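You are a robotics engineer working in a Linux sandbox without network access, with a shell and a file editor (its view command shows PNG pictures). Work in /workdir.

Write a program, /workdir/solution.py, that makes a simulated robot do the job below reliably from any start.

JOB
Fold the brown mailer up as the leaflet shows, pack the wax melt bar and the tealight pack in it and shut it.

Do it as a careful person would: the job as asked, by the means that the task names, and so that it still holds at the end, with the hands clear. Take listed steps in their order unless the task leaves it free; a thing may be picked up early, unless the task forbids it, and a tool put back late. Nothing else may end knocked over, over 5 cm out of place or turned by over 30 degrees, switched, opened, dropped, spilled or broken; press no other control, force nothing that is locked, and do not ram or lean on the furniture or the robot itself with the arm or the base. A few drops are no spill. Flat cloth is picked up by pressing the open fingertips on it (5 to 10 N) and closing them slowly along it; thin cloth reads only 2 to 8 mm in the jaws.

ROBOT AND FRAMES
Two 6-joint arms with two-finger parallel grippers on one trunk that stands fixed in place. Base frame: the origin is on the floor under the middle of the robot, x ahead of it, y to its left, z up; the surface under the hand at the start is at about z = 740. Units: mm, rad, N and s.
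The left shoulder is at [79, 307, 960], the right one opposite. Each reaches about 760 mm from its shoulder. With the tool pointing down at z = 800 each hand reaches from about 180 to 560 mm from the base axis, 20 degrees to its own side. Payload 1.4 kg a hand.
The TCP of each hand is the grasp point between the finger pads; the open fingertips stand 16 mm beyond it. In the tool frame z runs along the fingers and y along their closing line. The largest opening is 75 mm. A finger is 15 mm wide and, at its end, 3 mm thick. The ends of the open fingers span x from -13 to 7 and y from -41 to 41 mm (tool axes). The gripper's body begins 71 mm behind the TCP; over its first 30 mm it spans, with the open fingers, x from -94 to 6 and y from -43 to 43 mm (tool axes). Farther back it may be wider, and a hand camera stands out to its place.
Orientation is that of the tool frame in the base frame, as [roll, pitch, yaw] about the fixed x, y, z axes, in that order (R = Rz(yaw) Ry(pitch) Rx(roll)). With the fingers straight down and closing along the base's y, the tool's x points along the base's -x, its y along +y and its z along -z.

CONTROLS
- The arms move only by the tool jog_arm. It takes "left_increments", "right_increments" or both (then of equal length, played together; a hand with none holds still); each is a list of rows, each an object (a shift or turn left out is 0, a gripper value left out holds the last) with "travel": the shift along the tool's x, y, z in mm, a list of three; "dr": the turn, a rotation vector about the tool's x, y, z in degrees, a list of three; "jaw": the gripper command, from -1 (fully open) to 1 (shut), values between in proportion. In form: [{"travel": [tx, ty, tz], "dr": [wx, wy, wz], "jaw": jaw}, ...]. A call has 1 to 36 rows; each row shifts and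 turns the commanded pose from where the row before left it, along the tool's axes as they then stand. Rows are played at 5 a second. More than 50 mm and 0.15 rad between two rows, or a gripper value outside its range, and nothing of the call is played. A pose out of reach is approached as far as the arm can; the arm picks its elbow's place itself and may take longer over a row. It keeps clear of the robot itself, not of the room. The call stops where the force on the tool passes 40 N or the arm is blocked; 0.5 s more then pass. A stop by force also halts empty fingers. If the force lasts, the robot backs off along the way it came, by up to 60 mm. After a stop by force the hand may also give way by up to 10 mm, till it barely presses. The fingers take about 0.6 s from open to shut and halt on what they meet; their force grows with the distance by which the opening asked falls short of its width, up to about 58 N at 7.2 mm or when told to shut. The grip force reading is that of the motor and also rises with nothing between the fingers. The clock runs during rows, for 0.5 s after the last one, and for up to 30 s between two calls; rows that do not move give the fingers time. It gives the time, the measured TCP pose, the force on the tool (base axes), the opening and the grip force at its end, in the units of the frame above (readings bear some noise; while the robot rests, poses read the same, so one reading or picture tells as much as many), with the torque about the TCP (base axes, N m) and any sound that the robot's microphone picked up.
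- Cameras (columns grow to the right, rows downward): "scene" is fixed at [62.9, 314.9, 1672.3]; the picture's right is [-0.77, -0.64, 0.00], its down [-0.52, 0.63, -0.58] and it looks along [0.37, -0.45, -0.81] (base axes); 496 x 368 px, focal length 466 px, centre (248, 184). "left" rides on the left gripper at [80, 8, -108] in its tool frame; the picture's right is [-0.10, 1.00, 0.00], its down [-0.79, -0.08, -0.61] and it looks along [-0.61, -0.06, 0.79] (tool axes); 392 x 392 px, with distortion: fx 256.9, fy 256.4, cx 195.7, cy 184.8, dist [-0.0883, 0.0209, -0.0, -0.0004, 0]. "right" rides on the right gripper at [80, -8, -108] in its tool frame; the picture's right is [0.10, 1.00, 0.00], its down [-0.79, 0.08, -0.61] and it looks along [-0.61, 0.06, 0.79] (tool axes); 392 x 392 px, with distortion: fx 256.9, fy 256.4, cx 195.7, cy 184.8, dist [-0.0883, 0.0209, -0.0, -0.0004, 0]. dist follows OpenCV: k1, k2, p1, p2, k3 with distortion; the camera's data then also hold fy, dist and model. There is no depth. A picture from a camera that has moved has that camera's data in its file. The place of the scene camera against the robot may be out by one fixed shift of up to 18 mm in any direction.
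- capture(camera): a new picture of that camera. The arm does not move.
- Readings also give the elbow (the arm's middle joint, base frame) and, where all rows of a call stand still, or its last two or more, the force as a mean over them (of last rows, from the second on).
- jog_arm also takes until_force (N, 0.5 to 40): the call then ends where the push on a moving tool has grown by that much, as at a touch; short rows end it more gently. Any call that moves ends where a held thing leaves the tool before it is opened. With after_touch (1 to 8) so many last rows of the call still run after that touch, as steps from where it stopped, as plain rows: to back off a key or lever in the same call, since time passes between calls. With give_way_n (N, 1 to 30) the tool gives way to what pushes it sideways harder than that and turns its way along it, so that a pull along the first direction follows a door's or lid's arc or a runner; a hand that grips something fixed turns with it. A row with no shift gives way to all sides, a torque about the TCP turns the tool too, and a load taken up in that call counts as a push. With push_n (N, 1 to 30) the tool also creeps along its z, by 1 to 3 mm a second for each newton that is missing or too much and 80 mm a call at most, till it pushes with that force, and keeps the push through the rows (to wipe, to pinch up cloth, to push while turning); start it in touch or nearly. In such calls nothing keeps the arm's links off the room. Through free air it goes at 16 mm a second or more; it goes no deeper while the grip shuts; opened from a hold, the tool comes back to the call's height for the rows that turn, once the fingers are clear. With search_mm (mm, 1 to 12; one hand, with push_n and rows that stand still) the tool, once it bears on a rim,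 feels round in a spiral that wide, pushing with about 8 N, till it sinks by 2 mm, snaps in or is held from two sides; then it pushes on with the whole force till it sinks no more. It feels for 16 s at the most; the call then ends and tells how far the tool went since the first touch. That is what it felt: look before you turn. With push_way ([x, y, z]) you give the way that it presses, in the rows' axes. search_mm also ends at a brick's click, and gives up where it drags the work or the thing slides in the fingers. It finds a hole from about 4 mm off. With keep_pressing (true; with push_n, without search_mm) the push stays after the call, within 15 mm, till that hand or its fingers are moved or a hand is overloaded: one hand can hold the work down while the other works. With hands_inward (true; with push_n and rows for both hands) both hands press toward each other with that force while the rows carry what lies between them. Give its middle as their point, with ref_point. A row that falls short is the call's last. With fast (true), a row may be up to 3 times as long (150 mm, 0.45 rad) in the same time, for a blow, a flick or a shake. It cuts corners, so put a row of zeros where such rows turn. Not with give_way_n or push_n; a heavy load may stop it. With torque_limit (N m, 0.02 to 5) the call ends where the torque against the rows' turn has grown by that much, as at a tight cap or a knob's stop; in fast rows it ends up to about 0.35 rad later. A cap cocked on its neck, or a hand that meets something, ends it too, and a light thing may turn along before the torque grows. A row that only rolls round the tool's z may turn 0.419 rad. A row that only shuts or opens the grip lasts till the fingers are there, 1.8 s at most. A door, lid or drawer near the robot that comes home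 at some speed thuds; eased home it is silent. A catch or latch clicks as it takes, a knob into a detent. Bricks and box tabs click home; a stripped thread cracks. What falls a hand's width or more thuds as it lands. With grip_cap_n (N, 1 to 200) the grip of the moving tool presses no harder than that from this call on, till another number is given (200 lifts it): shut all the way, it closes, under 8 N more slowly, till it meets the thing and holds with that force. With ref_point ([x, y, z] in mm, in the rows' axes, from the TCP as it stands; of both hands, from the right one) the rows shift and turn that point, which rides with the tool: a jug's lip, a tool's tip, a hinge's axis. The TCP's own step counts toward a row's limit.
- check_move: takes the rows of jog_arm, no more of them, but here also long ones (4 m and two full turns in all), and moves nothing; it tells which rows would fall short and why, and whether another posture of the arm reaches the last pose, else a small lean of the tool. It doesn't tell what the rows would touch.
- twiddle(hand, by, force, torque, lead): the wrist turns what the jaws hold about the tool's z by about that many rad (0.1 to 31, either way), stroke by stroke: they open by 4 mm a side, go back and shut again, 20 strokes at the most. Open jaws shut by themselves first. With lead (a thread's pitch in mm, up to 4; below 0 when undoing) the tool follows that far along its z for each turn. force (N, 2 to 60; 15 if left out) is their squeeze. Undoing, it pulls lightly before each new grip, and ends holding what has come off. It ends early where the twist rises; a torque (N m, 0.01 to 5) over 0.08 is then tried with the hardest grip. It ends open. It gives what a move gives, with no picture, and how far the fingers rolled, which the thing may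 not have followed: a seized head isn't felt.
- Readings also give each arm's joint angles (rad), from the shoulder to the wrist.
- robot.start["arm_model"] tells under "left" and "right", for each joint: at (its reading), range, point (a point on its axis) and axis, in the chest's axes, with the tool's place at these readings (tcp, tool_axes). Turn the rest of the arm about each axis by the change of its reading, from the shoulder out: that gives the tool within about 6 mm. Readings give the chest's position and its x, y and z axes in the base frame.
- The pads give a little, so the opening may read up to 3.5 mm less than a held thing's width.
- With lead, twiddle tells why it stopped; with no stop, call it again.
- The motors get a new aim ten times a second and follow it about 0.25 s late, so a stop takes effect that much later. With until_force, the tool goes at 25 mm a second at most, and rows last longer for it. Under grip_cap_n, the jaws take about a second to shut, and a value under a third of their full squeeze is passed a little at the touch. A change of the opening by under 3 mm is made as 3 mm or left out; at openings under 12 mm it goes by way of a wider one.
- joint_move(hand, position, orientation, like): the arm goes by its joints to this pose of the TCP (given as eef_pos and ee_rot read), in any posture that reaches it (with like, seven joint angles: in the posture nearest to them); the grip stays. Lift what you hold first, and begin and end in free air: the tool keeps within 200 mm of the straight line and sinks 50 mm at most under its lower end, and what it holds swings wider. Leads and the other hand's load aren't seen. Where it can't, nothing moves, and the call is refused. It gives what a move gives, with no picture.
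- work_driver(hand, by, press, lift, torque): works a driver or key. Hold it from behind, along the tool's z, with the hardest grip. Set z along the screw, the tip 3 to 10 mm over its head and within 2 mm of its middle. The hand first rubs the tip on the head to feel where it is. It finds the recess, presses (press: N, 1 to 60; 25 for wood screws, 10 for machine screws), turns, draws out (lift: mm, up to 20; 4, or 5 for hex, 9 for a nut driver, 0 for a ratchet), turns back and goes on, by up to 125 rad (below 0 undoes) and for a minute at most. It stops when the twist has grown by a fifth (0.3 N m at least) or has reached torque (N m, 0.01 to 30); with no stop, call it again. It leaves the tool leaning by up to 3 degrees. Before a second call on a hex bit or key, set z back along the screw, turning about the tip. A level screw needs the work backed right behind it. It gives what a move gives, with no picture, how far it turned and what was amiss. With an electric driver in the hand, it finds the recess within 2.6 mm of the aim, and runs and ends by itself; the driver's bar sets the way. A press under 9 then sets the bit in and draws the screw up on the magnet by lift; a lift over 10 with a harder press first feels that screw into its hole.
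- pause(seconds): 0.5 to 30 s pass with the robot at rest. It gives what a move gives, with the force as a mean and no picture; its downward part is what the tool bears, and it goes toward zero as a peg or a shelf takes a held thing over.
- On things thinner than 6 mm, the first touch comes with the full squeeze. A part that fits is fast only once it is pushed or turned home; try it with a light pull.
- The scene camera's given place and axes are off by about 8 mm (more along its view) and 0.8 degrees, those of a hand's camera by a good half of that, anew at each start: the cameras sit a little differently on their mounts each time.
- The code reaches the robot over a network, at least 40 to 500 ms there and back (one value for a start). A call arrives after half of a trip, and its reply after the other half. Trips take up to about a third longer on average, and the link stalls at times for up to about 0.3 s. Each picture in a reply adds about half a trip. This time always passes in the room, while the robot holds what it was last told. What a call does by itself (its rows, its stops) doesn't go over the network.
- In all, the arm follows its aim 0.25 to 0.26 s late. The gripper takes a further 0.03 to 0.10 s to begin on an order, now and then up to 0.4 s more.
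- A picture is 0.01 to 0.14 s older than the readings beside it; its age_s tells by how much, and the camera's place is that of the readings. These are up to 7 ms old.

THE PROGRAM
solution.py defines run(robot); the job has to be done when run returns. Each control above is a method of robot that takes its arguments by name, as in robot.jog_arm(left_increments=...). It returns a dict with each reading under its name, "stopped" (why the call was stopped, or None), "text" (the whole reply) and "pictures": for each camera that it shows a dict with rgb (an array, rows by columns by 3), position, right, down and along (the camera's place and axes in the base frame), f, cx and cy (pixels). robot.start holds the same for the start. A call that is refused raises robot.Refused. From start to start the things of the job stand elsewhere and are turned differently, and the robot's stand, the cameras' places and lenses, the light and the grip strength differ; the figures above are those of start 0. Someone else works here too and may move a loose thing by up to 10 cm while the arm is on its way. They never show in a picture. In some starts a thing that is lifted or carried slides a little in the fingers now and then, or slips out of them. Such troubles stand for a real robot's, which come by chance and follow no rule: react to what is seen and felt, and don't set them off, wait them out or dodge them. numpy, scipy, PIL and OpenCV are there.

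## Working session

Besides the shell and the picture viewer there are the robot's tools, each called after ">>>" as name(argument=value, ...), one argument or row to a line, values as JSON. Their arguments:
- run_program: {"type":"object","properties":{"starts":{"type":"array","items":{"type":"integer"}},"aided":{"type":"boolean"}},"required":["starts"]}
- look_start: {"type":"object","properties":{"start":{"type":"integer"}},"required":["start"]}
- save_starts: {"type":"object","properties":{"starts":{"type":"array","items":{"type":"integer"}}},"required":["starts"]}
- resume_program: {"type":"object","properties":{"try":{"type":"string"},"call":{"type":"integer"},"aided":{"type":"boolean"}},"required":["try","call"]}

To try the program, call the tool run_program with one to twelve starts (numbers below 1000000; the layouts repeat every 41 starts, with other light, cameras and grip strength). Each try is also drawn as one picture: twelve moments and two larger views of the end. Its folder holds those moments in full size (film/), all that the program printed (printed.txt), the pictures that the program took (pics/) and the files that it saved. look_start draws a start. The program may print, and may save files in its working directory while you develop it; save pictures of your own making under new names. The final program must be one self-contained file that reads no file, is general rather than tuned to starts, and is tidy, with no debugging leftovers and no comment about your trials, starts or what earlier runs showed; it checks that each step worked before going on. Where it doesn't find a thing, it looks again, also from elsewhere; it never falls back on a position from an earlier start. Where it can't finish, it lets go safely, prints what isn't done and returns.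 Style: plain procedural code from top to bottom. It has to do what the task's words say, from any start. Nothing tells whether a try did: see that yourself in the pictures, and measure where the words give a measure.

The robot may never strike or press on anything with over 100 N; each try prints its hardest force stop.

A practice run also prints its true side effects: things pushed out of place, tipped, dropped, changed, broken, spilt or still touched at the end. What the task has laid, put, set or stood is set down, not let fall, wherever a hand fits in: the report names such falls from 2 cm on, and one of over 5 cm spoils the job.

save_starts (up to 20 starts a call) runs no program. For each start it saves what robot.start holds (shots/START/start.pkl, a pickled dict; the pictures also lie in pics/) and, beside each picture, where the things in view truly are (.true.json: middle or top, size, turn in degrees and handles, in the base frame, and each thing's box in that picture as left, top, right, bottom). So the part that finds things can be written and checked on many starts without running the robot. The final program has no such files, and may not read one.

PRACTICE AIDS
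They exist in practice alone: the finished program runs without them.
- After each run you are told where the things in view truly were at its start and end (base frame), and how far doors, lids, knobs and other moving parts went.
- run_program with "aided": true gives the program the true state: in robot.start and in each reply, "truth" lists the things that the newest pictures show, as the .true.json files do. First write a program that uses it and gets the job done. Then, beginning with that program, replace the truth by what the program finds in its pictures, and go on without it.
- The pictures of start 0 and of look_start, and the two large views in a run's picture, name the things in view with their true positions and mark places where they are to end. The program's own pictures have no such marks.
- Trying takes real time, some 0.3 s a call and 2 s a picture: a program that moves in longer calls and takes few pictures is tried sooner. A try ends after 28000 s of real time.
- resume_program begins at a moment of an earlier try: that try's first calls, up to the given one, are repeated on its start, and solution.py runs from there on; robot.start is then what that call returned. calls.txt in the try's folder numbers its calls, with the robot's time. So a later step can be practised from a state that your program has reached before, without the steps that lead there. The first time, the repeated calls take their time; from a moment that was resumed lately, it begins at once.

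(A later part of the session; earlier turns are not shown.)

```bash
cd /workdir/dev; wc -l *.py; cat job.py
```

```text
    74 clash.py
    77 dbg.py
     7 dry.py
     9 ed.py
     1 exp.py
     1 from.py
    21 it.py
     9 it2.py
     7 it3.py
   869 job.py
   609 job_087.py
    35 kin.py
    34 lib0.py
    17 loop.py
    22 lv.py
    89 main.py
     6 mk.py
    49 model.py
    17 mont.py
   323 motion.py
    14 off.py
    19 plot.py
    48 pv.py
    27 replay.py
   207 see.py
   374 steps.py
    16 t1.py
    49 t2.py
    17 t3.py
    27 t4.py
    22 t5.py
    15 t6.py
   234 track.py
    11 truth.py
     1 upto.py
    13 v1.py
     9 v2.py
    20 vis0.py
  3399 total

# ---------------------------------------------------------------- places on the mailer
# The mailer's frame has its origin under the middle of the base, y toward the lid and z up.

def place(point, along, edge, force=(0, 0, 0), opening=None, side="right"):
    """A waypoint given in the mailer's frame; for the left hand x is mirrored."""
    flip = vec(SIGN[side], 1, 1)
    return way(state.box @ tool(flip * point, flip * along, flip * edge), state.box[:3, :3] @ (flip * force), opening)


def where(side):
    return apply(invert(state.box), tip(side)[:3, 3])


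def slope(degrees, end=BACK):
    """The direction up a front or back wall that stands at this angle."""
    return vec(0, end * cosd(degrees), sind(degrees))


def on_wall(x, degrees, radius, end):
    return vec(x, end * HALF_DEPTH, 1.5) + radius * slope(degrees, end)


def swung(side, pose, point, axis, degrees):
    """The pose turned about a line of the mailer's frame."""
    flip = vec(SIGN[side], 1, 1)
    hinge = state.box @ frame(origin=flip * point)
    return hinge @ frame(about(flip * axis, SIGN[side] * degrees)) @ invert(hinge) @ pose


def above(pose, height):
    return frame(origin=(0, 0, height)) @ pose


def both(make):
    return {side: make(side) for side in SIDES}


def hold_down(side, y, elevation, end, force=16):
    """Press the flat card onto the table with shut fingers."""
    point, along = vec(0, y, 3), -slope(elevation, end)
    move(speed=160, **{side: place(point - 70 * along, along, -EX, opening=0)})
    move(rest=1, **{side: way(touch(side, place(point, along, -EX).pose), -force * EZ)})


def ease_off(side):
    """Let the push of a hand die away where it stands."""
    state.arms[side].goal = read_joints(side)
    move(rest=2, **{side: goal(side)})


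def back_off(side, distance, opening=None):
    ease_off(side)
    pose = goal(side)
    move(speed=140, options=dict(grip_cap_n=200),
         **{side: [way(pose, opening=opening)] * (1 if opening is None else 3) + [pose @ frame(origin=(0, 0, -distance))]})
    state.arms[side].grip = None
    anchor(side)


def shut(cap, **hands):
    """Shut the fingers with at most this force, and wait till they have met what lies between them."""
    for _ in range(5):
        before = both(opening_of)
        move(rest=4, options=dict(grip_cap_n=cap), **{side: way(pose, opening=0) for side, pose in hands.items()})
        if all(opening_of(side) < 3 or before[side] - opening_of(side) < 1 for side in hands):
            return


def pinch(grip, cap=200, **hands):
    """Shut the fingers on a wall of the mailer."""
    shut(cap, **{side: point.pose for side, point in hands.items()})
    for side in hands:
        state.arms[side].grip = grip
        if not 1.0 < opening_of(side) < 12:
            print('  opening', opening_of(side))
            raise Trouble(f"the {side} hand missed the {grip}")


def check(name, least):
    if state.angles[name] < least:
        raise Trouble(f"the {name} panel does not stay folded")


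def is_placed(target, mm, degrees):
    return np.linalg.norm((target - state.box)[:2, 3]) < mm and abs(wrap(heading(state.box) - heading(target))) < degrees


def free_middle(left, right):
    """The y nearest to the robot's middle that leaves this much room to the items on either side."""
    low, high = state.items["tealight pack"][1, 3] + 60 + right, state.items["wax melt bar"][1, 3] - 50 - left
    return np.clip(np.clip(0, low, high) if low < high else (low + high) / 2, -125, 80)


# ---------------------------------------------------------------- the flat blank, with its lid to the left

def slide_blank(target):
    """One stroke: both hands press on the flat blank and slide it toward `target`; they go farther, as they slip."""
    middle, press = vec(0, 60, 0), 12
    swing = np.clip(1.35 * wrap(heading(target) - heading(state.box)), -50, 50)
    shift = 1.15 * (apply(target, middle) - apply(state.box, middle))

    def blank(share):
        centre = apply(state.box, middle) + share * shift
        return flat_pose(*centre[:2], heading(state.box) + share * swing) @ frame(origin=-middle)

    def choose_spot(side):
        spots = np.array([(x, y, 3) for x in range(-195, 196, 10) for y in range(-85, 251, 10) if abs(x) <= 55 or abs(y) <= 25], float)
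        tracks = np.array([apply(blank(share), spots) for share in (0, 0.5, 1)])
        reach = np.linalg.norm((tracks - state.arms[side].points[0])[..., :2], axis=2)
        awkward = np.maximum(345 - tracks[..., 0], reach - 500).clip(0).max(0)
        outward = -SIGN[side] * (tracks - apply(blank(0.5), middle))[..., 1].mean(0)
        return spots[np.argmax(np.minimum(outward, 170) - 5 * awkward)]

    def hand(side, share, height=0, force=(0, 0, 0)):
        return way(tool(apply(blank(share), grips[side]) + height * EZ, vec(0.15, 0.35 * SIGN[side], -1), -EX), force, 0)

    grips = both(choose_spot)
    move(speed=200, **both(lambda side: [hand(side, 0, 70), hand(side, 0, 12)]))
    move(speed=35, rest=1, **both(lambda side: hand(side, 0, -4)))
    grips = both(lambda side: apply(invert(blank(0)), tip(side)[:3, 3]))
    paths = both(lambda side: [hand(side, 0, 0, -press * EZ)] * 2)
    for side in SIDES:
        for share in np.linspace(0.25, 1, 4):
            along = unit(apply(blank(share), grips[side]) - apply(blank(share - 0.25), grips[side]))
            paths[side].append(hand(side, share, 0, press * (0.45 * along - EZ)))
    with suppress(Trouble):
        move(speed=150, rest=1, **paths)
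    for side in SIDES:
        state.arms[side].goal = read_joints(side)
    move(speed=200, **both(lambda side: [goal(side), goal(side), above(goal(side), 140)]))
    anchor(*SIDES)
    expect(box=blank(0.75), mm=25, degrees=12)


def bring_blank():
    target = flat_pose(WORK_X, free_middle(250, 250) - 75, 3)
    for _ in range(10):
        if is_placed(target, 18, 7):
            return
        slide_blank(target)
        look()
    raise Trouble("the blank does not slide to where both hands reach it")


def lift_edge(push, top):
    """Push on the tuck flap's edge with one open finger of the left hand and carry it up by friction."""
    gap, lean = 60, 8
    lengths = vec(WALL, LID, FLAP)

    def finger(y, z, degrees, force=(0, 0, 0)):
        return place(vec(0, y, z) + gap / 2 * slope(degrees, FRONT), -slope(90 - degrees), -EX, force, gap)

    def contact():
        return (where("left") - gap / 2 * slope(lean, FRONT))[1:]

    edge = HALF_DEPTH + lengths.sum()
    move(speed=160, left=[finger(edge + 12, max(contact()[1], 40), lean), finger(edge + 11, 20, lean)])
    touch("left", finger(edge + 10, 0, lean).pose, depth=4)
    y, z = contact()
    move(speed=20, rest=1, left=[finger(y, z, lean, (0, -force, -3)) for force in np.linspace(0, 8, 5)])
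    move(speed=20, left=finger(contact()[0], z, lean, (0, -push, -2)))
    y, path = contact()[0] - lengths.sum(), []
    for root in np.arange(1.5, top + 0.1, 1.5):
        bends = np.cumsum([root, 1.15 * root, 0.4 * min(root, 16)])
        point = vec(y + lengths @ cosd(bends), z + lengths @ sind(bends))
        path.append(finger(*point, lean + bends[2], -push * slope(bends[2]) + (0.8 + root / 12) * slope(bends[2] + 90)))
    move(speed=60, rest=top // 3, left=path)
    move(speed=150, left=finger(*point + vec(32, 0), lean + bends[2]))


def lift_lid():
    """Bend the lid up a little, so that a finger can get under it."""
    move(speed=160, right=place(vec(0, -40, 100), -slope(56, FRONT), -EX, opening=0), left=place(vec(0, 255, 130), -slope(82), -EX, opening=60))
    look()
    hold_down("right", -6, 56, FRONT)
    for attempt in range(4):
        lift_edge(5 + attempt, 9)
        lift_edge(7.5 + attempt, 21)
        expect(mm=3, degrees=2, back=(4, 4), lid=(4, 4), flap=(2, 3))
        look()
        if corner("flap", (0, FLAP_TIP))[2] > 10:
            return
    raise Trouble("the lid does not come off the table")


def scoop(radius, degrees, end, force=0.0):
    """Shut fingers that come from behind the lid, at a place measured from the front or back crease."""
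    point = vec(0, end * HALF_DEPTH, 1.5) + radius * slope(degrees)
    return place(point, -slope(np.interp(point[2], (5, 40), (42, 35))), -EX, force * slope(degrees + 90), 0)


def reach_under(panel, edge, depth=14):
    """Slip the left fingertips between the table and the raised edge of the lid or its flap."""
    low = np.degrees(np.clip(0.35 * corner(panel, (0, HALF_DEPTH + edge))[2] - 1, 2, 7) / edge)
    move(speed=140, left=[scoop(edge + 55, 20, BACK), scoop(edge + 35, 7, BACK), scoop(edge + 20, low, BACK)])
    move(speed=50, left=scoop(edge - depth, low, BACK))


def bend_wall(side, end, start, peak, hold, beyond=0.0, radius=47):
    """Push a wall or the tuck flap over from outside and keep it there while the crease sets."""
    def finger(degrees, force=0.0):
        point = on_wall(0, degrees, radius, end) - 5 * slope(degrees + 90, end) + beyond * EY
        return place(point, -slope(42 if degrees < 40 else 38, end), -EX, force * slope(degrees + 90, end), 0)

    force = peak / 25
    move(speed=70, **{side: [finger(a, force * a / peak) for a in np.linspace(start, peak, 8)]})
    for _ in range(2):
        behind = (goal(side) - tip(side))[:3, 3] @ state.box[:3, :3] @ slope(peak + 90, end)
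        force += np.clip(0.25 * behind, -3, 3)
        move(rest=2 * hold, **{side: finger(peak, force)})
    peek('peak')
    move(speed=80, **{side: [finger(a) for a in np.linspace(peak - 10, 45, 6)]})


def crease_flap():
    if state.angles["flap"] > 50:
        return
    bring_blank()
    lift_lid()
    reach_under("flap", WALL + LID + FLAP, 18)
    back_off("right", 40)
    hold_down("right", 178, 48, FRONT, 14)
    bend_wall("left", BACK, 14, 122, 3, WALL + LID, 42)
    back_off("right", 90)
    back_off("left", 90)
    expect(mm=5, degrees=3, back=(3, 3), lid=(2, 3), flap=(65, 15))
    look()
    check("flap", 50)


def start_front_crease():
    """With the front wall held on the table, swing the rest of the blank up about the front crease."""
    if state.angles["front"] > 18:
        return
    hold_down("right", -78, 50, FRONT)
    reach_under("lid", WALL + LID)
    move(speed=120, rest=8, left=[scoop(radius, degrees, FRONT, 1.5) for radius, degrees in
                                  ((245, 10), (240, 22), (230, 35), (220, 50), (215, 65), (212, 78), (210, 88))])
    peek('peak')
    move(speed=140, left=[scoop(215, 65, FRONT), scoop(225, 45, FRONT), scoop(250, 22, FRONT), scoop(340, 14, FRONT)])
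    move(speed=30, right=[goal("right"), place(on_wall(0, 50, 30, FRONT) + 4 * EZ, -slope(60, FRONT), -EX)])
    move(speed=140, right=[place(vec(0, -85, 85), -slope(60, FRONT), -EX), place(vec(0, -150, 80), -slope(45, FRONT), -EX)],
         left=[place(vec(0, 300, 200), -slope(50), -EX), place(vec(0, 70, 170), -slope(75), -EX)])
    expect(mm=10, degrees=6, tilt=(12, 8), front=(35, 15), back=(3, 5), lid=(3, 4))
    look()
    check("front", 18)


def raise_front_wall():
    if state.angles["front"] > 74:
        return
    hold_down("left", 30, 75, BACK)
    move(speed=100, right=[place(vec(0, -135, 20), -slope(42, FRONT), -EX, opening=0), place(vec(0, -100, 8), -slope(42, FRONT), -EX)])
    bend_wall("right", FRONT, 25, 152, 8)
    back_off("left", 150)
    back_off("right", 70)
    expect(mm=6, degrees=4, tilt=(14, 8), front=(82, 10), back=(3, 5))
    look()
    check("front", 74)


def raise_back_wall():
    if state.angles["back"] > 45:
        return
    move(speed=160, right=[place(vec(0, -110, 130), -slope(55, FRONT), -EX), place(vec(0, -35, 100), -slope(70, FRONT), -EX)],
         left=[place(vec(0, 220, 230), -slope(50), -EX), place(vec(0, 300, 130), -slope(35), -EX)])
    hold_down("right", 0, 71, FRONT)
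    expect(mm=3, degrees=2, front=(None, 5))
    look()
    reach_under("lid", WALL + LID)
    move(speed=100, left=[scoop(145, degrees, BACK, 1) for degrees in (12, 24, 36, 48)]
         + [scoop(120, 56, BACK, 1.5), scoop(90, 62, BACK, 2), scoop(76, 32, BACK, 1), scoop(50, 50, BACK, 1.5)])
    bend_wall("left", BACK, 60, 108, 3)
    back_off("right", 130)
    move(speed=160, left=[scoop(170, 25, BACK), scoop(260, 40, BACK)])
    expect(mm=8, degrees=5, front=(None, 5), back=(59, 10), lid=(8, 10), flap=(None, 5))
    look()
    check("back", 45)


# ---------------------------------------------------------------- turning the lid away from the robot

def front_pinch(side, radius, lean, opening=None):
    """Fingers astride the front wall, leaning toward their own side."""
    degrees = state.angles["front"]
    along = -cosd(lean) * slope(degrees, FRONT) - sind(lean) * EX
    return place(on_wall(48 if lean else 35, degrees, radius, FRONT), along, EX if lean else -EX, opening=opening, side=side)


def hold_front(side, lean=30):
    if state.arms[side].grip == "front wall":
        return
    move(speed=150, **{side: [front_pinch(side, 135, lean, 40), front_pinch(side, 95, lean)]})
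    look()
    move(speed=70, rest=1, **{side: [front_pinch(side, 75, lean), front_pinch(side, 38, lean)]})
    pinch("front wall", **{side: front_pinch(side, 38, lean)})


def carry_box(side, y, degrees=-90, x=WORK_X):
    """Slide the pinched mailer to another place on the table."""
    target = flat_pose(x, y, degrees)
    if is_placed(target, 12, 5):
        return
    grip = invert(state.box) @ goal(side)
    raised = frame(origin=(0, 0, 3))
    move(speed=90, **{side: [raised @ blend(state.box, target, share) @ grip for share in np.linspace(0, 1, 7)] + [target @ grip]})
    expect(box=target, mm=10, degrees=6, front=(None, 3))


def turn_mailer():
    if heading(state.box) < -50:
        return
    note_items(state.views + [take_view("scene")])
    hold_front("right", 0)
    middle = free_middle(250, 250)
    move(speed=200, left=tool(vec(330, middle + 330, 960), vec(0.2, -0.2, -1), -EX))
    carry_box("right", middle, -62)
    back_off("right", 70, 40)
    move(speed=200, right=tool(vec(330, middle - 260, 900), vec(0.2, 0.4, -1), -EX))
    look()


# ---------------------------------------------------------------- ears and side walls

def side_finger(side, point, elevation, lean=25, force=(0, 0, 0), gap=0):
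    """The inner fingertip of a hand that comes from its own side, leaning away from the lid."""
    down = vec(-cosd(elevation), 0, -sind(elevation))
    middle = vec(*point) + gap / 2 * vec(sind(elevation), 0, -cosd(elevation))
< truncated lines 370-565 >
... return side_finger(side, (x, -4, z), 90, 25, -down * EZ)

    move(speed=100, **{side: astride(side, 85, 28)})
    for x in middle - vec(2.5, 5.5, 0):
        if state.clicks == clicks:
            move(speed=60, rest=2, **{side: [finger(x, 85), finger(x, 74)]})
            move(speed=20, rest=4, **{side: [finger(x, 64), finger(x, 62, 9), finger(x, 60, 18)]})
            show(side, 'pressed')
            move(speed=80, **{side: [finger(x, 64), finger(x, 85)]})
    move(speed=60, **{side: astride(side, 85, 28)})


def close_side(side):
    clicks = state.clicks
    roll_side(side)
    middle = seat_side(side, clicks)
    if state.clicks == clicks:
        press_side(side, middle, clicks)
    parts = {"outer": (89.6, 1), "top": (81, 4), "inner": (99, 4), "front ear": (89.5, 1), "back ear": (89.5, 1)}
    parts = {f"{side} {part}": angle for part, angle in parts.items()}
    expect(mm=5, degrees=3, front=(88, 3), back=(88, 3), **parts)
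    if state.clicks == clicks:
        raise Trouble(f"the {side} side wall does not click home")
    state.locked |= {"front", "back", *parts}


def close_left_side():
    if "left outer" not in state.locked:
        square_back_wall()
        close_side("left")


def hold_side(side):
    """Take the mailer by a finished side wall."""
    if not state.arms[OTHER[side]].grip:
        move(speed=150, **{side: astride(side, 110, 36)})
        look()
    move(speed=70, **{side: astride(side, 30, 28)})
    pinch("side wall", **{side: astride(side, 30, 0)})


def close_right_side():
    if "right outer" in state.locked:
        return
    hold_side("left")
    if state.arms["right"].grip:
        back_off("right", 90, 40)
    fly(right=side_finger("right", (200, -30, 140), 50))
    carry_box("left", free_middle(180, 250))
    move(rest=1, left=way(goal("left"), -12 * EZ))
    look()
    raise_side("right")
    close_side("right")
    move(speed=120, right=[astride("right", 100, 30), beside("right")])
    ease_off("left")
    centre_box()


def centre_box():
    """Bring the open box to where both hands reach all of it."""
    y = free_middle(180, 180)
    if not is_placed(flat_pose(WORK_X, y, -90), 20, 7):
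        if not state.arms["left"].grip:
            hold_side("left")
        carry_box("left", y)
    if state.arms["left"].grip:
        back_off("left", 80, 34)
        fly(left=beside("left"))
        look()


# ---------------------------------------------------------------- packing

def leaning(pose):
    """The grip on an item: a little off its middle, and leaning the way of the camera."""
    return pose @ frame(about(EY, -14), (10, 0, 0))


def grasp_of(side, item):
    """Of the two ways to take an item across its width, the one with the camera on the outer side if the wrist allows."""
    outward = item[:3, 0] * np.sign(-SIGN[side] * item[1, 0] + 1e-9)
    choices = [tool(item[:3, 3] + 7 * EZ, -EZ, way_round * outward) for way_round in (1, -1)]
    return choices[int(abs(posture(side, choices[0])[0][5]) > 1.9)]


def locate(side, name):
    """Look down on an item until it shows clearly under the hand; where it does not show, look along the table."""
    places = [flat_pose(x, -SIGN[side] * y, 90) for y in (330, 450, 210) for x in (440, 330)]
    guess = state.items[name]
    for _ in range(10):
        fly(**{side: way(above(grasp_of(side, guess), 125), opening=72)})
        score, found = find_item(take_view(side), name)
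        if score > 0.75 and np.linalg.norm((found - guess)[:2, 3]) < 30:
            state.items[name] = found
            return found
        if score < 0.4:
            score, found = find_item(take_view("scene"), name)
            if score < 0.62 or np.linalg.norm((found - guess)[:2, 3]) < 30:
                found, places = places[0], places[1:] + places[:1]
        guess = found
    raise Trouble(f"the {name} is not to be found")


def is_packed(side, name, floor):
    score, found = find_item(take_view(side), name, floor)
    print('  packed', round(score, 2), None if found is None else (invert(state.box) @ found)[:2, 3])
    return score > 0.4 and (abs((invert(state.box) @ found)[:2, 3]) < (45, 35)).all()


def check_grip(side, name):
    state.arms[side].grip = name if 34 < opening_of(side) < 48 else None
    if not state.arms[side].grip:
        raise Trouble(f"the {name} is not between the fingers")


def slip_of(side, name):
    """How far outward the held item lies from where it was gripped."""
    middle = (tip(side) @ invert(leaning(np.eye(4))))[:3, 3]
    score, found = find_item(state.views[SIDES.index(side)], name, middle[2] - TABLE_Z - 9)
    print('  slip', round(score, 2), None if found is None else (found[:3, 3] - middle) @ state.box[:3, :2])
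    return np.clip(SIGN[side] * (found[:3, 3] - middle) @ state.box[:3, 0], -30, 30) if score > 0.55 else 0.0


def pack(side, name, floor):
    def inside(x, height):
        return leaning(place(vec(x, 0, height + 7), -EZ, EX, side=side).pose)

    if state.arms[side].grip != name:
        if name in state.tried:
            fly(**{side: way(inside(25, 110), opening=72)})
            if is_packed(side, name, floor):
                return fly(**{side: beside(side)})
        grasp = leaning(grasp_of(side, locate(side, name)))
        report_item(name)
        move(speed=100, rest=1, **{side: [above(grasp, 50), grasp]})
        shut(14, **{side: grasp})
        check_grip(side, name)
        state.tried.add(name)
        move(speed=130, **{side: above(grasp, 90)})
        check_grip(side, name)
    fly(speed=160, **{side: inside(190, 95)})
    check_grip(side, name)
    move(speed=120, **{side: inside(30, 95)})
    look()
    check_grip(side, name)
    x = -slip_of(side, name)
    move(speed=60, rest=1, **{side: [inside(x, 85), inside(x, 65), inside(x, floor - 1)]})
    check_grip(side, name)
    show(side, 'down')
    move(rest=2, **{side: way(goal(side), opening=52)})
    state.arms[side].grip = None
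    move(speed=100, options=dict(grip_cap_n=200), **{side: [inside(x, 80), way(inside(25, 110), opening=72)]})
    if not is_packed(side, name, floor):
        raise Trouble(f"the {name} does not lie in the mailer")
    fly(**{side: beside(side)})
    expect(mm=6, degrees=3)


def pack_tealights():
    pack("right", "tealight pack", 3)


def pack_wax():
    pack("left", "wax melt bar", 22)


# ---------------------------------------------------------------- wings, tuck flap and lid

def wing_corner(side, x, off, gap=50, force=0, swing=6):
    """The front fingertip on the wing's outer face, the other one behind the lid."""
    return lid_finger(side, (x, 46 + 0.3 * (x - 56), off), state.angles["lid"], 21, swing, gap, -force * EX)


def turn_wings(left, right):
    move(speed=100, rest=2, left=[wing_pinch("left", a) for a in left], right=[wing_pinch("right", a) for a in right])
    peek('wing')


def clamp_wing(side):
    """Let the creased wing go, push it in from outside and clamp it flat on the lid, while the other hand holds against that."""
    def holder(force):
        return way(held, force * SIGN[side] * state.box[:3, 0])

    held, name = goal(OTHER[side]), side + " lid wing"
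    move(speed=110, options=dict(grip_cap_n=200),
         **{side: [wing_pinch(side, 58, gap=30)] * 3 + [wing_pinch(side, 56, 85, 30), wing_pinch(side, 30, 90, 50), wing_corner(side, 140, 29)]})
    expect(mm=5, degrees=3, lid=(None, 4), **{name: (57, 6)})
    look()
    stages = ((125, 0), (100, 0), (86, 1), (76, 2), (67, 2.5))
    move(speed=50, **{side: [wing_corner(side, x, 30, force=force) for x, force in stages], OTHER[side]: [holder(force) for _, force in stages]})
    peek('in')
    move(speed=35, **{side: [wing_corner(side, 56, 29, 42, 2, 4), wing_corner(side, 47, 18, 25, 1, 2)], OTHER[side]: [holder(2), holder(0)]})
    move(speed=20, rest=8, **{side: wing_corner(side, 45, 10.5, 12.2, swing=0)})
    peek('clamped %.1f %.1f' % (opening_of(side), state.reply[side + "_finger_force"]))
    expect(mm=5, degrees=3, lid=(None, 4), **{name: (162, 5)})


def fold_wings():
    """Both hands pinch the wings and crease them; then each is pressed flat, so that it stays past upright."""
    look()
    centre_box()
    fly(**both(lambda side: at_wing(side, 110)))
    move(speed=100, **both(lambda side: at_wing(side, 85)))
    look()
    move(speed=70, **both(lambda side: [at_wing(side, 70), at_wing(side, 30)]))
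    pinch("wing", 12, **both(lambda side: at_wing(side, 30)))
    expect(box=flat_pose(WORK_X, np.clip(state.box[1, 3], -50, 50), -90), mm=6, degrees=3)
    turn_wings((45,) * 6, (45, 60, 75, 90, 102, 112))
    turn_wings((45, 50, 60, 75, 90, 102, 112), (98, 84, 70, 58, 52, 52, 52))
    turn_wings((100,), (58,))
    expect(**{"left lid wing": (100, 5)})
    try:
        clamp_wing("right")
        move(speed=100, left=[wing_pinch("left", a) for a in (84, 70, 58)])
        clamp_wing("left")
    finally:
        expect(**{side + " lid wing": (96, 8) if state.angles[side + " lid wing"] > 140 else (55, 10) for side in SIDES})
    move(speed=70, options=dict(grip_cap_n=200), **both(lambda side: [wing_corner(side, 48, 30, 44), wing_corner(side, 66, 36), wing_corner(side, 140, 36)]))
    for side in SIDES:
        state.arms[side].grip = None
    expect(mm=8, degrees=4, lid=(None, 4), flap=(None, 6))
    look()
    move(speed=150, **both(lambda side: lid_finger(side, (170, 100, 50), state.angles["lid"], 30, 12)))


def on_lid(lid, up, off=0.0):
    return on_wall(0, 90, WALL, BACK) + up * slope(90 + lid) + off * slope(lid)


def flap_finger(lid, flap, off=5, force=0, radius=36):
    point = on_lid(lid, LID) + radius * slope(90 + lid + flap) + off * slope(lid + flap)
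    ahead = np.interp(lid + flap, (60, 170), (0.1, 0.62))
    return place(point + 2 * EX, -vec(0.5, -ahead, 0.72), -EY, -force * slope(lid + flap), 0)


def lid_pusher(lid, off=7, force=0, up=42):
    return place(on_lid(lid, up, off) + 2 * EX, -vec(0.62, -0.05, 0.75), -EY, -force * slope(lid), 0, "left")


def tuck_flap():
    """The right fingertip bends the tuck flap and guides it behind the front wall while the left one brings the lid down."""
    fly(right=flap_finger(state.angles["lid"], state.angles["flap"], 40), left=side_finger("left", (130, 20, 190), 50))
    look()
    lid, flap = state.angles["lid"], state.angles["flap"]
    rising = [flap_finger(a, flap + (a - lid) / 5, force=1) for a in np.arange(lid + 12, 34, 12)]
    move(speed=60, right=[flap_finger(lid, flap)] + rising)
    lid = max(lid, 30)
    move(speed=100, left=[lid_pusher(lid, 50), lid_pusher(lid, 20)])
    expect(mm=10, degrees=5, lid=(lid - 4, 8), flap=(flap + 8, 8))
    look()
    lid, flap, force = state.angles["lid"], state.angles["flap"], 3.0
    move(speed=40, left=lid_pusher(lid, force=1), right=flap_finger(lid, flap, force=1))
    shares, ahead = (0.25, 0.5, 0.75, 1), max(lid, 42)
    move(speed=40, rest=2, left=[lid_pusher(lid + share * (ahead - lid), force=2.5) for share in shares],
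         right=[flap_finger(lid + share * (ahead - lid), flap + share * (114 - flap), force=share * force) for share in shares])
    for _ in range(4):
        expect(mm=5, degrees=3, lid=(ahead, 6), flap=(110, 12))
        look()
        show('right'); show('left')
        if state.angles["flap"] > 108:
            break
        force += np.clip((114 - state.angles["flap"]) / 12, 0, 1.5)
        move(speed=30, rest=2, left=lid_pusher(ahead, force=2.5), right=flap_finger(ahead, 114, force=force))
    else:
        raise Trouble("the tuck flap does not bend in")
    for a in (max(ahead, 50), 57, 64, 70):
        move(speed=30, left=lid_pusher(a, force=a / 14), right=flap_finger(a, 114 - max(0, a - 57) / 2, force=force, radius=min(36, 86 - a)))
        peek('tuck %d' % a)
    move(speed=60, left=lid_pusher(72, force=5), right=[flap_finger(70, 107, 25, radius=10), flap_finger(66, 112, 80, radius=-30)])
    peek('tucked')


def shut_lid():
    if state.angles["lid"] > 86:
        return
    tuck_flap()
    move(speed=60, left=[lid_pusher(72, 22, up=45), lid_pusher(70, 22, up=78), lid_pusher(72, up=78)])
    peek('moved')
    move(speed=40, rest=15, left=[lid_pusher(a, force=force, up=78) for a, force in ((78, 4), (85, 6), (91, 9))])
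    peek('pressed')
    move(speed=60, left=[lid_pusher(90, up=78), lid_pusher(90, 110, up=78)])
    expect(mm=10, degrees=6, lid=(91, 4), flap=(88, 4), **{side + " lid wing": (None, 2) for side in SIDES})
    look()
    check("lid", 86)


# ---------------------------------------------------------------- the whole job

def overlook(y=170):
    fly(**both(lambda side: way(tool(vec(320, -SIGN[side] * y, 950), -EZ, -EX), opening=75)))


def survey():
    """Find the blank and the items, and learn how the hands' cameras sit."""
    views = [take_view(camera, picture) for camera, picture in state.robot.start["pictures"].items()]
    note_items(views)
    for y in (170, 300, 420):
        overlook(y)
        views = [take_view(camera) for camera in ("scene", *SIDES)]
        for view in views[1:]:
            state.arms[view.camera].mount = find_mount(view.camera, view.picture)
        found = search(views, state.belief)
        if quality(found) > SURE:
            settle(views, found)
        note_items(views)
        if state.views and len(state.items) == len(ITEMS):
            return
    raise Trouble("the blank and both items are not to be found")


def withdraw(side):
    """Let go of the mailer and draw the hand back the way it points, as far as the trunk allows, then up."""
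    arm, pose = state.arms[side], goal(side)
    if pose[2, 3] > TABLE_Z + 190:
        return
    if arm.grip not in ITEMS:
        room = (apply(pose, (0, 0, -200))[0] - 190) / max(pose[0, 2], 0.1)
        with suppress(Trouble):
            back_off(side, np.clip(room, 40, 130), np.clip(opening_of(side) + 14, 36, 75) if opening_of(side) > 1 else None)
        pose, arm.grip = goal(side), None
    point = np.maximum(pose[:3, 3] - 40 * SIGN[side] * EY * (arm.grip is None), (330, -600, TABLE_Z + 200))
    with suppress(Trouble):
        move(speed=140, **{side: frame(pose[:3, :3], point)})


def stand_clear():
    for side in sorted(SIDES, key=lambda side: state.arms[side].grip is not None):
        withdraw(side)
    for side in SIDES:
        if state.arms[side].grip not in ITEMS:
            move(options=dict(grip_cap_n=200), **{side: goal(side)})
            fly(**{side: way(tool(vec(320, -SIGN[side] * 200, 950), -EZ, -EX), opening=75)})


def put_back(side):
    """Set a held item down where it was taken."""
    grasp = leaning(grasp_of(side, state.items[state.arms[side].grip]))
    fly(speed=160, **{side: above(grasp, 90)})
    move(speed=80, rest=1, **{side: grasp})
    move(rest=3, **{side: way(grasp, opening=60)})
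    state.arms[side].grip = None


STEPS = [survey, crease_flap, start_front_crease, raise_front_wall, raise_back_wall, turn_mailer, fold_right_ears, fold_left_ears,
         raise_left_side, close_left_side, close_right_side, pack_tealights, pack_wax, fold_wings, shut_lid]
```

```bash
cd /workdir/dev; cat motion.py model.py
```

```text
import re
from contextlib import suppress
from types import SimpleNamespace

import cv2
import numpy as np
from scipy.spatial.transform import Rotation

# ---------------------------------------------------------------- geometry

SIDES = ("left", "right")
SIGN = {"left": -1, "right": 1}
OTHER = {"left": "right", "right": "left"}
TABLE_Z = 740.0
EX, EY, EZ = np.eye(3)


def vec(*values):
    return np.array(values, float)


def sind(degrees):
    return np.sin(np.radians(degrees))


def cosd(degrees):
    return np.cos(np.radians(degrees))


def wrap(degrees):
    return (degrees + 180) % 360 - 180


def unit(v):
    v = np.asarray(v, float)
    return v / np.linalg.norm(v)


def turn(rotvec):
    return cv2.Rodrigues(np.asarray(rotvec, float))[0]


def rotvec_of(matrix):
    return Rotation.from_matrix(matrix).as_rotvec()


def about(axis, degrees):
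    return turn(unit(axis) * np.radians(degrees))


def frame(rotation=np.eye(3), origin=(0, 0, 0)):
    result = np.eye(4)
    result[:3, :3], result[:3, 3] = rotation, origin
    return result


def apply(transform, points):
    return np.asarray(points, float) @ transform[:3, :3].T + transform[:3, 3]


def invert(transform):
    return frame(transform[:3, :3].T, -transform[:3, :3].T @ transform[:3, 3])


def blend(a, b, share):
    rotation = a[:3, :3] @ turn(share * rotvec_of(a[:3, :3].T @ b[:3, :3]))
    return frame(rotation, a[:3, 3] + share * (b[:3, 3] - a[:3, 3]))


def flat_pose(x, y, degrees):
    return frame(about(EZ, degrees), (x, y, TABLE_Z))


def heading(pose):
    return np.degrees(np.arctan2(pose[1, 0], pose[0, 0]))


def tool(point, along, edge):
    """Fingertip pose: fingers pointing `along`, their straight edge facing `edge`."""
    z = unit(along)
    x = unit(edge - z * (z @ edge))
    return frame(np.stack([x, np.cross(z, x), z], 1), point)


# ---------------------------------------------------------------- arms

JOINTS = [0, 1, 3, 4, 5, 6]
TIP = frame(origin=(0, 0, 16))
STIFFNESS = vec(80, 80, 80, 10, 10, 10)
LAG = np.radians([0.31, 1.08, 0.85, 1.0, 0.87, 0.8])
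SAG = np.radians([0.0, 0.5, 0.5, 10.0, 13.0, 10.0])
ROW_MM, ROW_RAD = 46.0, 0.14
NO_ERROR = np.zeros(9)

state = SimpleNamespace()


class Trouble(Exception):
    """A step did not work and cannot be repeated."""


def set_up(robot):
    state.robot, state.reply, state.arms, state.clicks = robot, robot.start, {}, 0
    chest = vec(*robot.start["chest position"])
    for side in SIDES:
        model = robot.start["arm_model"][side]
        home = frame(Rotation.from_matrix(np.array(model["tool_axes"]).T).as_matrix(), model["tcp"] + chest)
        arm = SimpleNamespace(
            at=np.array(model["at"])[JOINTS], limits=np.array(model["range"])[JOINTS],
            points=np.array(model["point"])[JOINTS] + chest,
            axes=np.array([unit(model["axis"][j]) for j in JOINTS]), home=home @ TIP,
            jaw=-1.0, error=NO_ERROR, lean=np.zeros(6), force=np.zeros(3), adrift=False, grip=None)
        state.arms[side] = arm
        arm.aim = read_tip(side)
        arm.goal = read_joints(side)


def forward(side, q, error=NO_ERROR):
    """Fingertip pose, Jacobian and joint places at the readings q; an arm's error is six angles and a shift."""
    arm = state.arms[side]
    rotation, shift, q = np.eye(3), error[6:], q + error[:6]
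    points, axes = np.empty((6, 3)), np.empty((6, 3))
    for j in range(6):
        points[j], axes[j] = rotation @ arm.points[j] + shift, rotation @ arm.axes[j]
        rotation = rotation @ turn(arm.axes[j] * (q[j] - arm.at[j]))
        shift = points[j] - rotation @ arm.points[j]
    pose = frame(rotation, shift) @ arm.home
    return pose, np.vstack([np.cross(axes, pose[:3, 3] - points).T, axes.T]), points


def inverse(side, pose, q, error=NO_ERROR, margin=0.035):
    """Joint angles for a fingertip pose; where it is out of reach the lean gives way, not the place."""
    low, high = state.arms[side].limits.T + [[margin], [-margin]]
    low = np.maximum(low, [-9, -9, 0.42, -9, -9, -9])
    weight = vec(1, 1, 1, 25, 25, 25)
    q = np.clip(q, low, high)
    for _ in range(60):
        now, jacobian, _ = forward(side, q, error)
        miss = np.r_[pose[:3, 3] - now[:3, 3], cv2.Rodrigues(pose[:3, :3] @ now[:3, :3].T)[0].ravel()]
        jacobian = jacobian * weight[:, None]
        for _ in range(3):
            step = np.linalg.solve(jacobian.T @ jacobian + 2.0 * np.eye(6), jacobian.T @ (miss * weight))
            stuck = ((q <= low) & (step < 0)) | ((q >= high) & (step > 0))
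            if not stuck.any():
                break
            jacobian[:, stuck] = 0
        q = np.clip(q + step * min(1.0, 0.3 / (np.abs(step).max() + 1e-9)), low, high)
        if np.abs(step).max() < 1e-4:
            break
    return q, np.linalg.norm(miss[:3]), np.degrees(np.linalg.norm(miss[3:]))


def read_tip(side):
    rotation = Rotation.from_euler("xyz", state.reply[side + "_ee_rot"]).as_matrix()
    return frame(rotation, state.reply[side + "_eef_pos"]) @ TIP


def read_joints(side):
    return inverse(side, read_tip(side), np.array(state.reply[side + "_joint angles"])[JOINTS], margin=-0.05)[0]


def tip(side):
    """Where the fingertips are, with the measured error of this arm taken out."""
    return forward(side, read_joints(side), state.arms[side].error)[0]


def goal(side):
    return forward(side, state.arms[side].goal, state.arms[side].error)[0]


def opening_of(side):
    return state.reply[side + "_opening"]


def jaw_for(opening):
    return float(np.clip(1 - opening / 37.5, -1, 1))


def way(pose, force=(0, 0, 0), opening=None):
    return SimpleNamespace(pose=pose, force=np.asarray(force, float), opening=opening)


def sag(side, q):
    """By how much each joint must be led to bear the part of the hand's weight that the motors miss."""
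    pose, jacobian, points = forward(side, q)
    return SAG * np.cross(jacobian[3:].T, apply(pose, (-30, 0, -130)) - points)[:, 2] / 1000


def order_for(side, q, force=np.zeros(3)):
    """The aim that brings the joints to q: each is led by its friction and by the wanted force."""
    arm = state.arms[side]
    arm.lean = np.clip(arm.lean + (q - arm.goal) / np.radians(0.12), -1, 1)
    arm.goal, arm.force = q, force
    torque = forward(side, q)[1][:3].T @ force / 1000
    order = q + LAG * arm.lean + sag(side, q) + torque / STIFFNESS
    return forward(side, np.clip(order, *(arm.limits.T + [[0.005], [-0.005]])))[0]


def plan_rows(side, ways, shares):
    """Rows that lead along straight lines through the waypoints."""
    arm = state.arms[side]
    rows, start, force = [], goal(side), arm.force
    for point, part in zip(ways, shares):
        for share in part:
            q, miss, lean = inverse(side, blend(start, point.pose, share), arm.goal, arm.error)
            rows.append((order_for(side, q, force + (point.force - force) * share), point.opening))
        if miss > 2 or lean > 6 or q[4] < 0.25: print('IK', side, 'miss %.0f lean %.0f' % (miss, lean), np.round(q, 2).tolist())
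        start, force = point.pose, point.force
    return rows


def spread(span, speed, last):
    """Shares of a stretch at the ends of its rows; a last stretch slows down, so that the arm does not overshoot."""
    brake = [mm for mm in (12.0, 3.0) if last and mm < 0.6 * min(span, speed / 5)]
    cruise = 1 - max(brake, default=0) / max(span, 1e-6)
    count = max(1, int(np.ceil(cruise * span / (speed / 5) - 0.2)))
    return list(np.linspace(0, cruise, count + 1)[1:]) + [1 - mm / span for mm in brake[1:]] + [1.0] * bool(brake)


def posture(side, pose):
    """Joint angles for a pose, found from the middle of the joints' ranges."""
    arm = state.arms[side]
    offset = pose[:3, 3] - arm.points[0]
    swing = np.arctan2(offset[1], offset[0]) * arm.axes[0, 2]
    found = [inverse(side, pose, vec(swing, 0.4, 1.7, 0.6, 1.3, roll), arm.error) for roll in (0, -1.4, 1.4)]
    return min(found, key=lambda result: round(result[1] + result[2]))


def fly(speed=220, **hands):
    """Go through free air by the joints; the fingertips keep above the straight line between both ends."""
    ends = {side: way(point) if isinstance(point, np.ndarray) else point for side, point in hands.items()}
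    joints = {side: (state.arms[side].goal, posture(side, end.pose)[0]) for side, end in ends.items()}
    spans = [max(np.linalg.norm((ends[side].pose - goal(side))[:3, 3]), 170 * np.abs(b - a).max()) for side, (a, b) in joints.items()]
    shares = spread(max(spans), speed, True)
    rows = {side: [] for side in ends}
    for side, (a, b) in joints.items():
        first, last = forward(side, a)[0][:3, 3], forward(side, b)[0][:3, 3]
        for share in shares:
            q = a + share * (b - a)
            pose = frame(forward(side, q)[0][:3, :3], first + share * (last - first))
            rows[side].append((order_for(side, inverse(side, pose, q)[0]), ends[side].opening))
    play(rows)
    anchor(*ends)


def anchor(*sides):
    """In free air: state the aims outright, since after a stop they are known only roughly."""
    for side in sides:
        arm = state.arms[side]
        if arm.adrift:
            pose, arm.adrift = arm.aim @ invert(TIP), False
            state.reply = state.robot.joint_move(hand=side, position=pose[:3, 3].tolist(), like=state.reply[side + "_joint angles"],
                                                 orientation=Rotation.from_matrix(pose[:3, :3]).as_euler("xyz").tolist())


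def split_rows(rows):
    """The same rows of absolute aims, with long steps divided."""
    last, result = {side: state.arms[side].aim for side in rows}, {side: [] for side in rows}
    for row in zip(*rows.values()):
        steps = [TIP @ invert(last[side]) @ aim @ invert(TIP) for side, (aim, _) in zip(rows, row)]
        parts = 1 + int(max(max(np.linalg.norm(step[:3, 3]) / ROW_MM, np.linalg.norm(rotvec_of(step[:3, :3])) / ROW_RAD) for step in steps))
        for side, (aim, opening) in zip(rows, row):
            result[side] += [(blend(last[side], aim, (part + 1) / parts), opening) for part in range(parts)]
            last[side] = aim
    return result


def increment(side, aim, opening):
    arm = state.arms[side]
    step = TIP @ invert(arm.aim) @ aim @ invert(TIP)
    arm.aim, arm.jaw = aim, arm.jaw if opening is None else jaw_for(opening)
    return {"travel": step[:3, 3].tolist(), "dr": np.degrees(rotvec_of(step[:3, :3])).tolist(), "jaw": arm.jaw}


def play(rows, **options):
    """Send rows of absolute fingertip aims. After a harmless stop both hands take up their aims again and go on."""
    stops = 0
    while any(rows.values()):
        rows = split_rows(rows)
        aims = {side: state.arms[side].aim for side in SIDES}
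        state.reply = state.robot.jog_arm(**{side + "_increments": [increment(side, *row) for row in part[:36]]
                                             for side, part in rows.items()}, **options)
        state.clicks += "click" in state.reply["text"]
        fault = state.reply["stopped"] or next((line for line in state.reply["text"].splitlines() if "short" in line), None)
        count, done = len(next(iter(rows.values()))), 36
        if fault:
            print("STOP", fault[:150])
            stops += 1
            for side in SIDES:
                state.arms[side].aim, state.arms[side].adrift = read_tip(side), True
            if stops > 3 or "blocked" in fault or "force" in fault:
                for side in SIDES:
                    state.arms[side].goal, state.arms[side].force = read_joints(side), np.zeros(3)
                raise Trouble("a move was stopped: " + fault)
            rows = {side: rows.get(side, [(aims[side], None)] * count) for side in SIDES}
            done = min(int(re.search(r"row (\d+)|$", fault).group(1) or 1), count - ("short" not in fault))
        rows = {side: part[done:] for side, part in rows.items()}


def move(speed=100, rest=0, options={}, **hands):
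    """Move one or both hands through poses or waypoints at `speed` mm/s."""
    paths = {}
    for side, path in hands.items():
        path = path if isinstance(path, list) else [path]
        paths[side] = [way(point) if isinstance(point, np.ndarray) else point for point in path]
    length = max(len(path) for path in paths.values())
    spans = np.zeros(length)
    for side, path in paths.items():
        path += [path[-1]] * (length - len(path))
        poses = [goal(side)] + [point.pose for point in path]
        for k, (a, b) in enumerate(zip(poses, poses[1:])):
            spans[k] = max(spans[k], np.linalg.norm(b[:3, 3] - a[:3, 3]), 200 * np.linalg.norm(rotvec_of(a[:3, :3].T @ b[:3, :3])))
    shares = [spread(span, speed, k == length - 1) for k, span in enumerate(spans)]
    rows = {side: plan_rows(side, path, shares) for side, path in paths.items()}
    play({side: part + [part[-1]] * rest for side, part in rows.items()}, **options)


def touch(side, pose, depth=5.0, height=12.0):
    """Set the fingertips down near `pose` and stay where they landed."""
    move(speed=120, **{side: frame(origin=(0, 0, height)) @ pose})
    move(speed=35, rest=1, **{side: frame(origin=(0, 0, -depth)) @ pose})
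    state.arms[side].goal = read_joints(side)
    return tip(side)

# ---------------------------------------------------------------- the mailer

HALF_DEPTH, WALL, LID, FLAP = 51.5, 63.0, 99.6, 58.0
FLAP_TIP = HALF_DEPTH + WALL + LID + FLAP
FRONT, BACK = -1, 1
WORK_X = 405.0


def cut_panels():
    """Each panel's parent and its outline on the flat blank; the first two corners lie on its crease."""
    def symmetric(half):
        return [(-half[0][0], half[0][1])] + half + [(-x, y) for x, y in half[:0:-1]]

    panels = {"base": (None, symmetric([(88.2, -51.5), (88.2, 51.5)])),
              "front": ("base", [(-x, -y) for x, y in symmetric([(84.9, 51.5), (84.9, 114.5), (12, 114.5), (8, 106), (0.1, 103)])]),
              "back": ("base", symmetric([(84.9, 51.5), (84.9, 114.5)])),
              "lid": ("back", symmetric([(77.1, 114.5), (77.1, 214.1)])),
              "flap": ("lid", symmetric([(72, 214.1), (72, 252), (66.5, 266.5), (52, 272)]))}
    ear = [(84.9, 113), (84.9, 55), (128, 55), (131.5, 59), (131.5, 97), (108, 111)]
    for side in SIDES:
        for name, parent, outline in (
                ("back ear", "back", ear), ("front ear", "front", [(x, -y) for x, y in ear[1::-1] + ear[:1:-1]]),
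                ("outer", "base", [(88.2, 53), (88.2, -53), (151.3, -53), (151.3, 53)]),
                ("top", side + " outer", [(151.3, 51), (151.3, -51), (158.2, -51), (158.2, 51)]),
                ("inner", side + " top", [(158.2, 49), (158.2, -49), (219.3, -46), (219.3, 46)]),
                ("lid wing", "lid", [(77.1, 209), (77.1, 116), (90, 119), (105, 129), (120, 146), (130, 160), (130, 190)])):
            if side == "left":
                outline = [(-x, y) for x, y in outline[1::-1] + outline[:1:-1]]
            panels[f"{side} {name}"] = (parent, outline)
    return {name: (parent, np.array([(x, y, 1.5) for x, y in outline])) for name, (parent, outline) in panels.items()}


PANELS = cut_panels()
HINGES = list(PANELS)[1:]


def fold(angles):
    """Where each panel is, in the mailer's frame, at these angles of the creases."""
    poses = {"base": np.eye(4)}
    for name in HINGES:
        parent, outline = PANELS[name]
        rotation = about(outline[1] - outline[0], angles[name])
        poses[name] = poses[parent] @ frame(rotation, outline[0] - rotation @ outline[0])
    return poses


def corner(name, point):
    return apply(fold(state.angles)[name], (*point, 1.5))
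```

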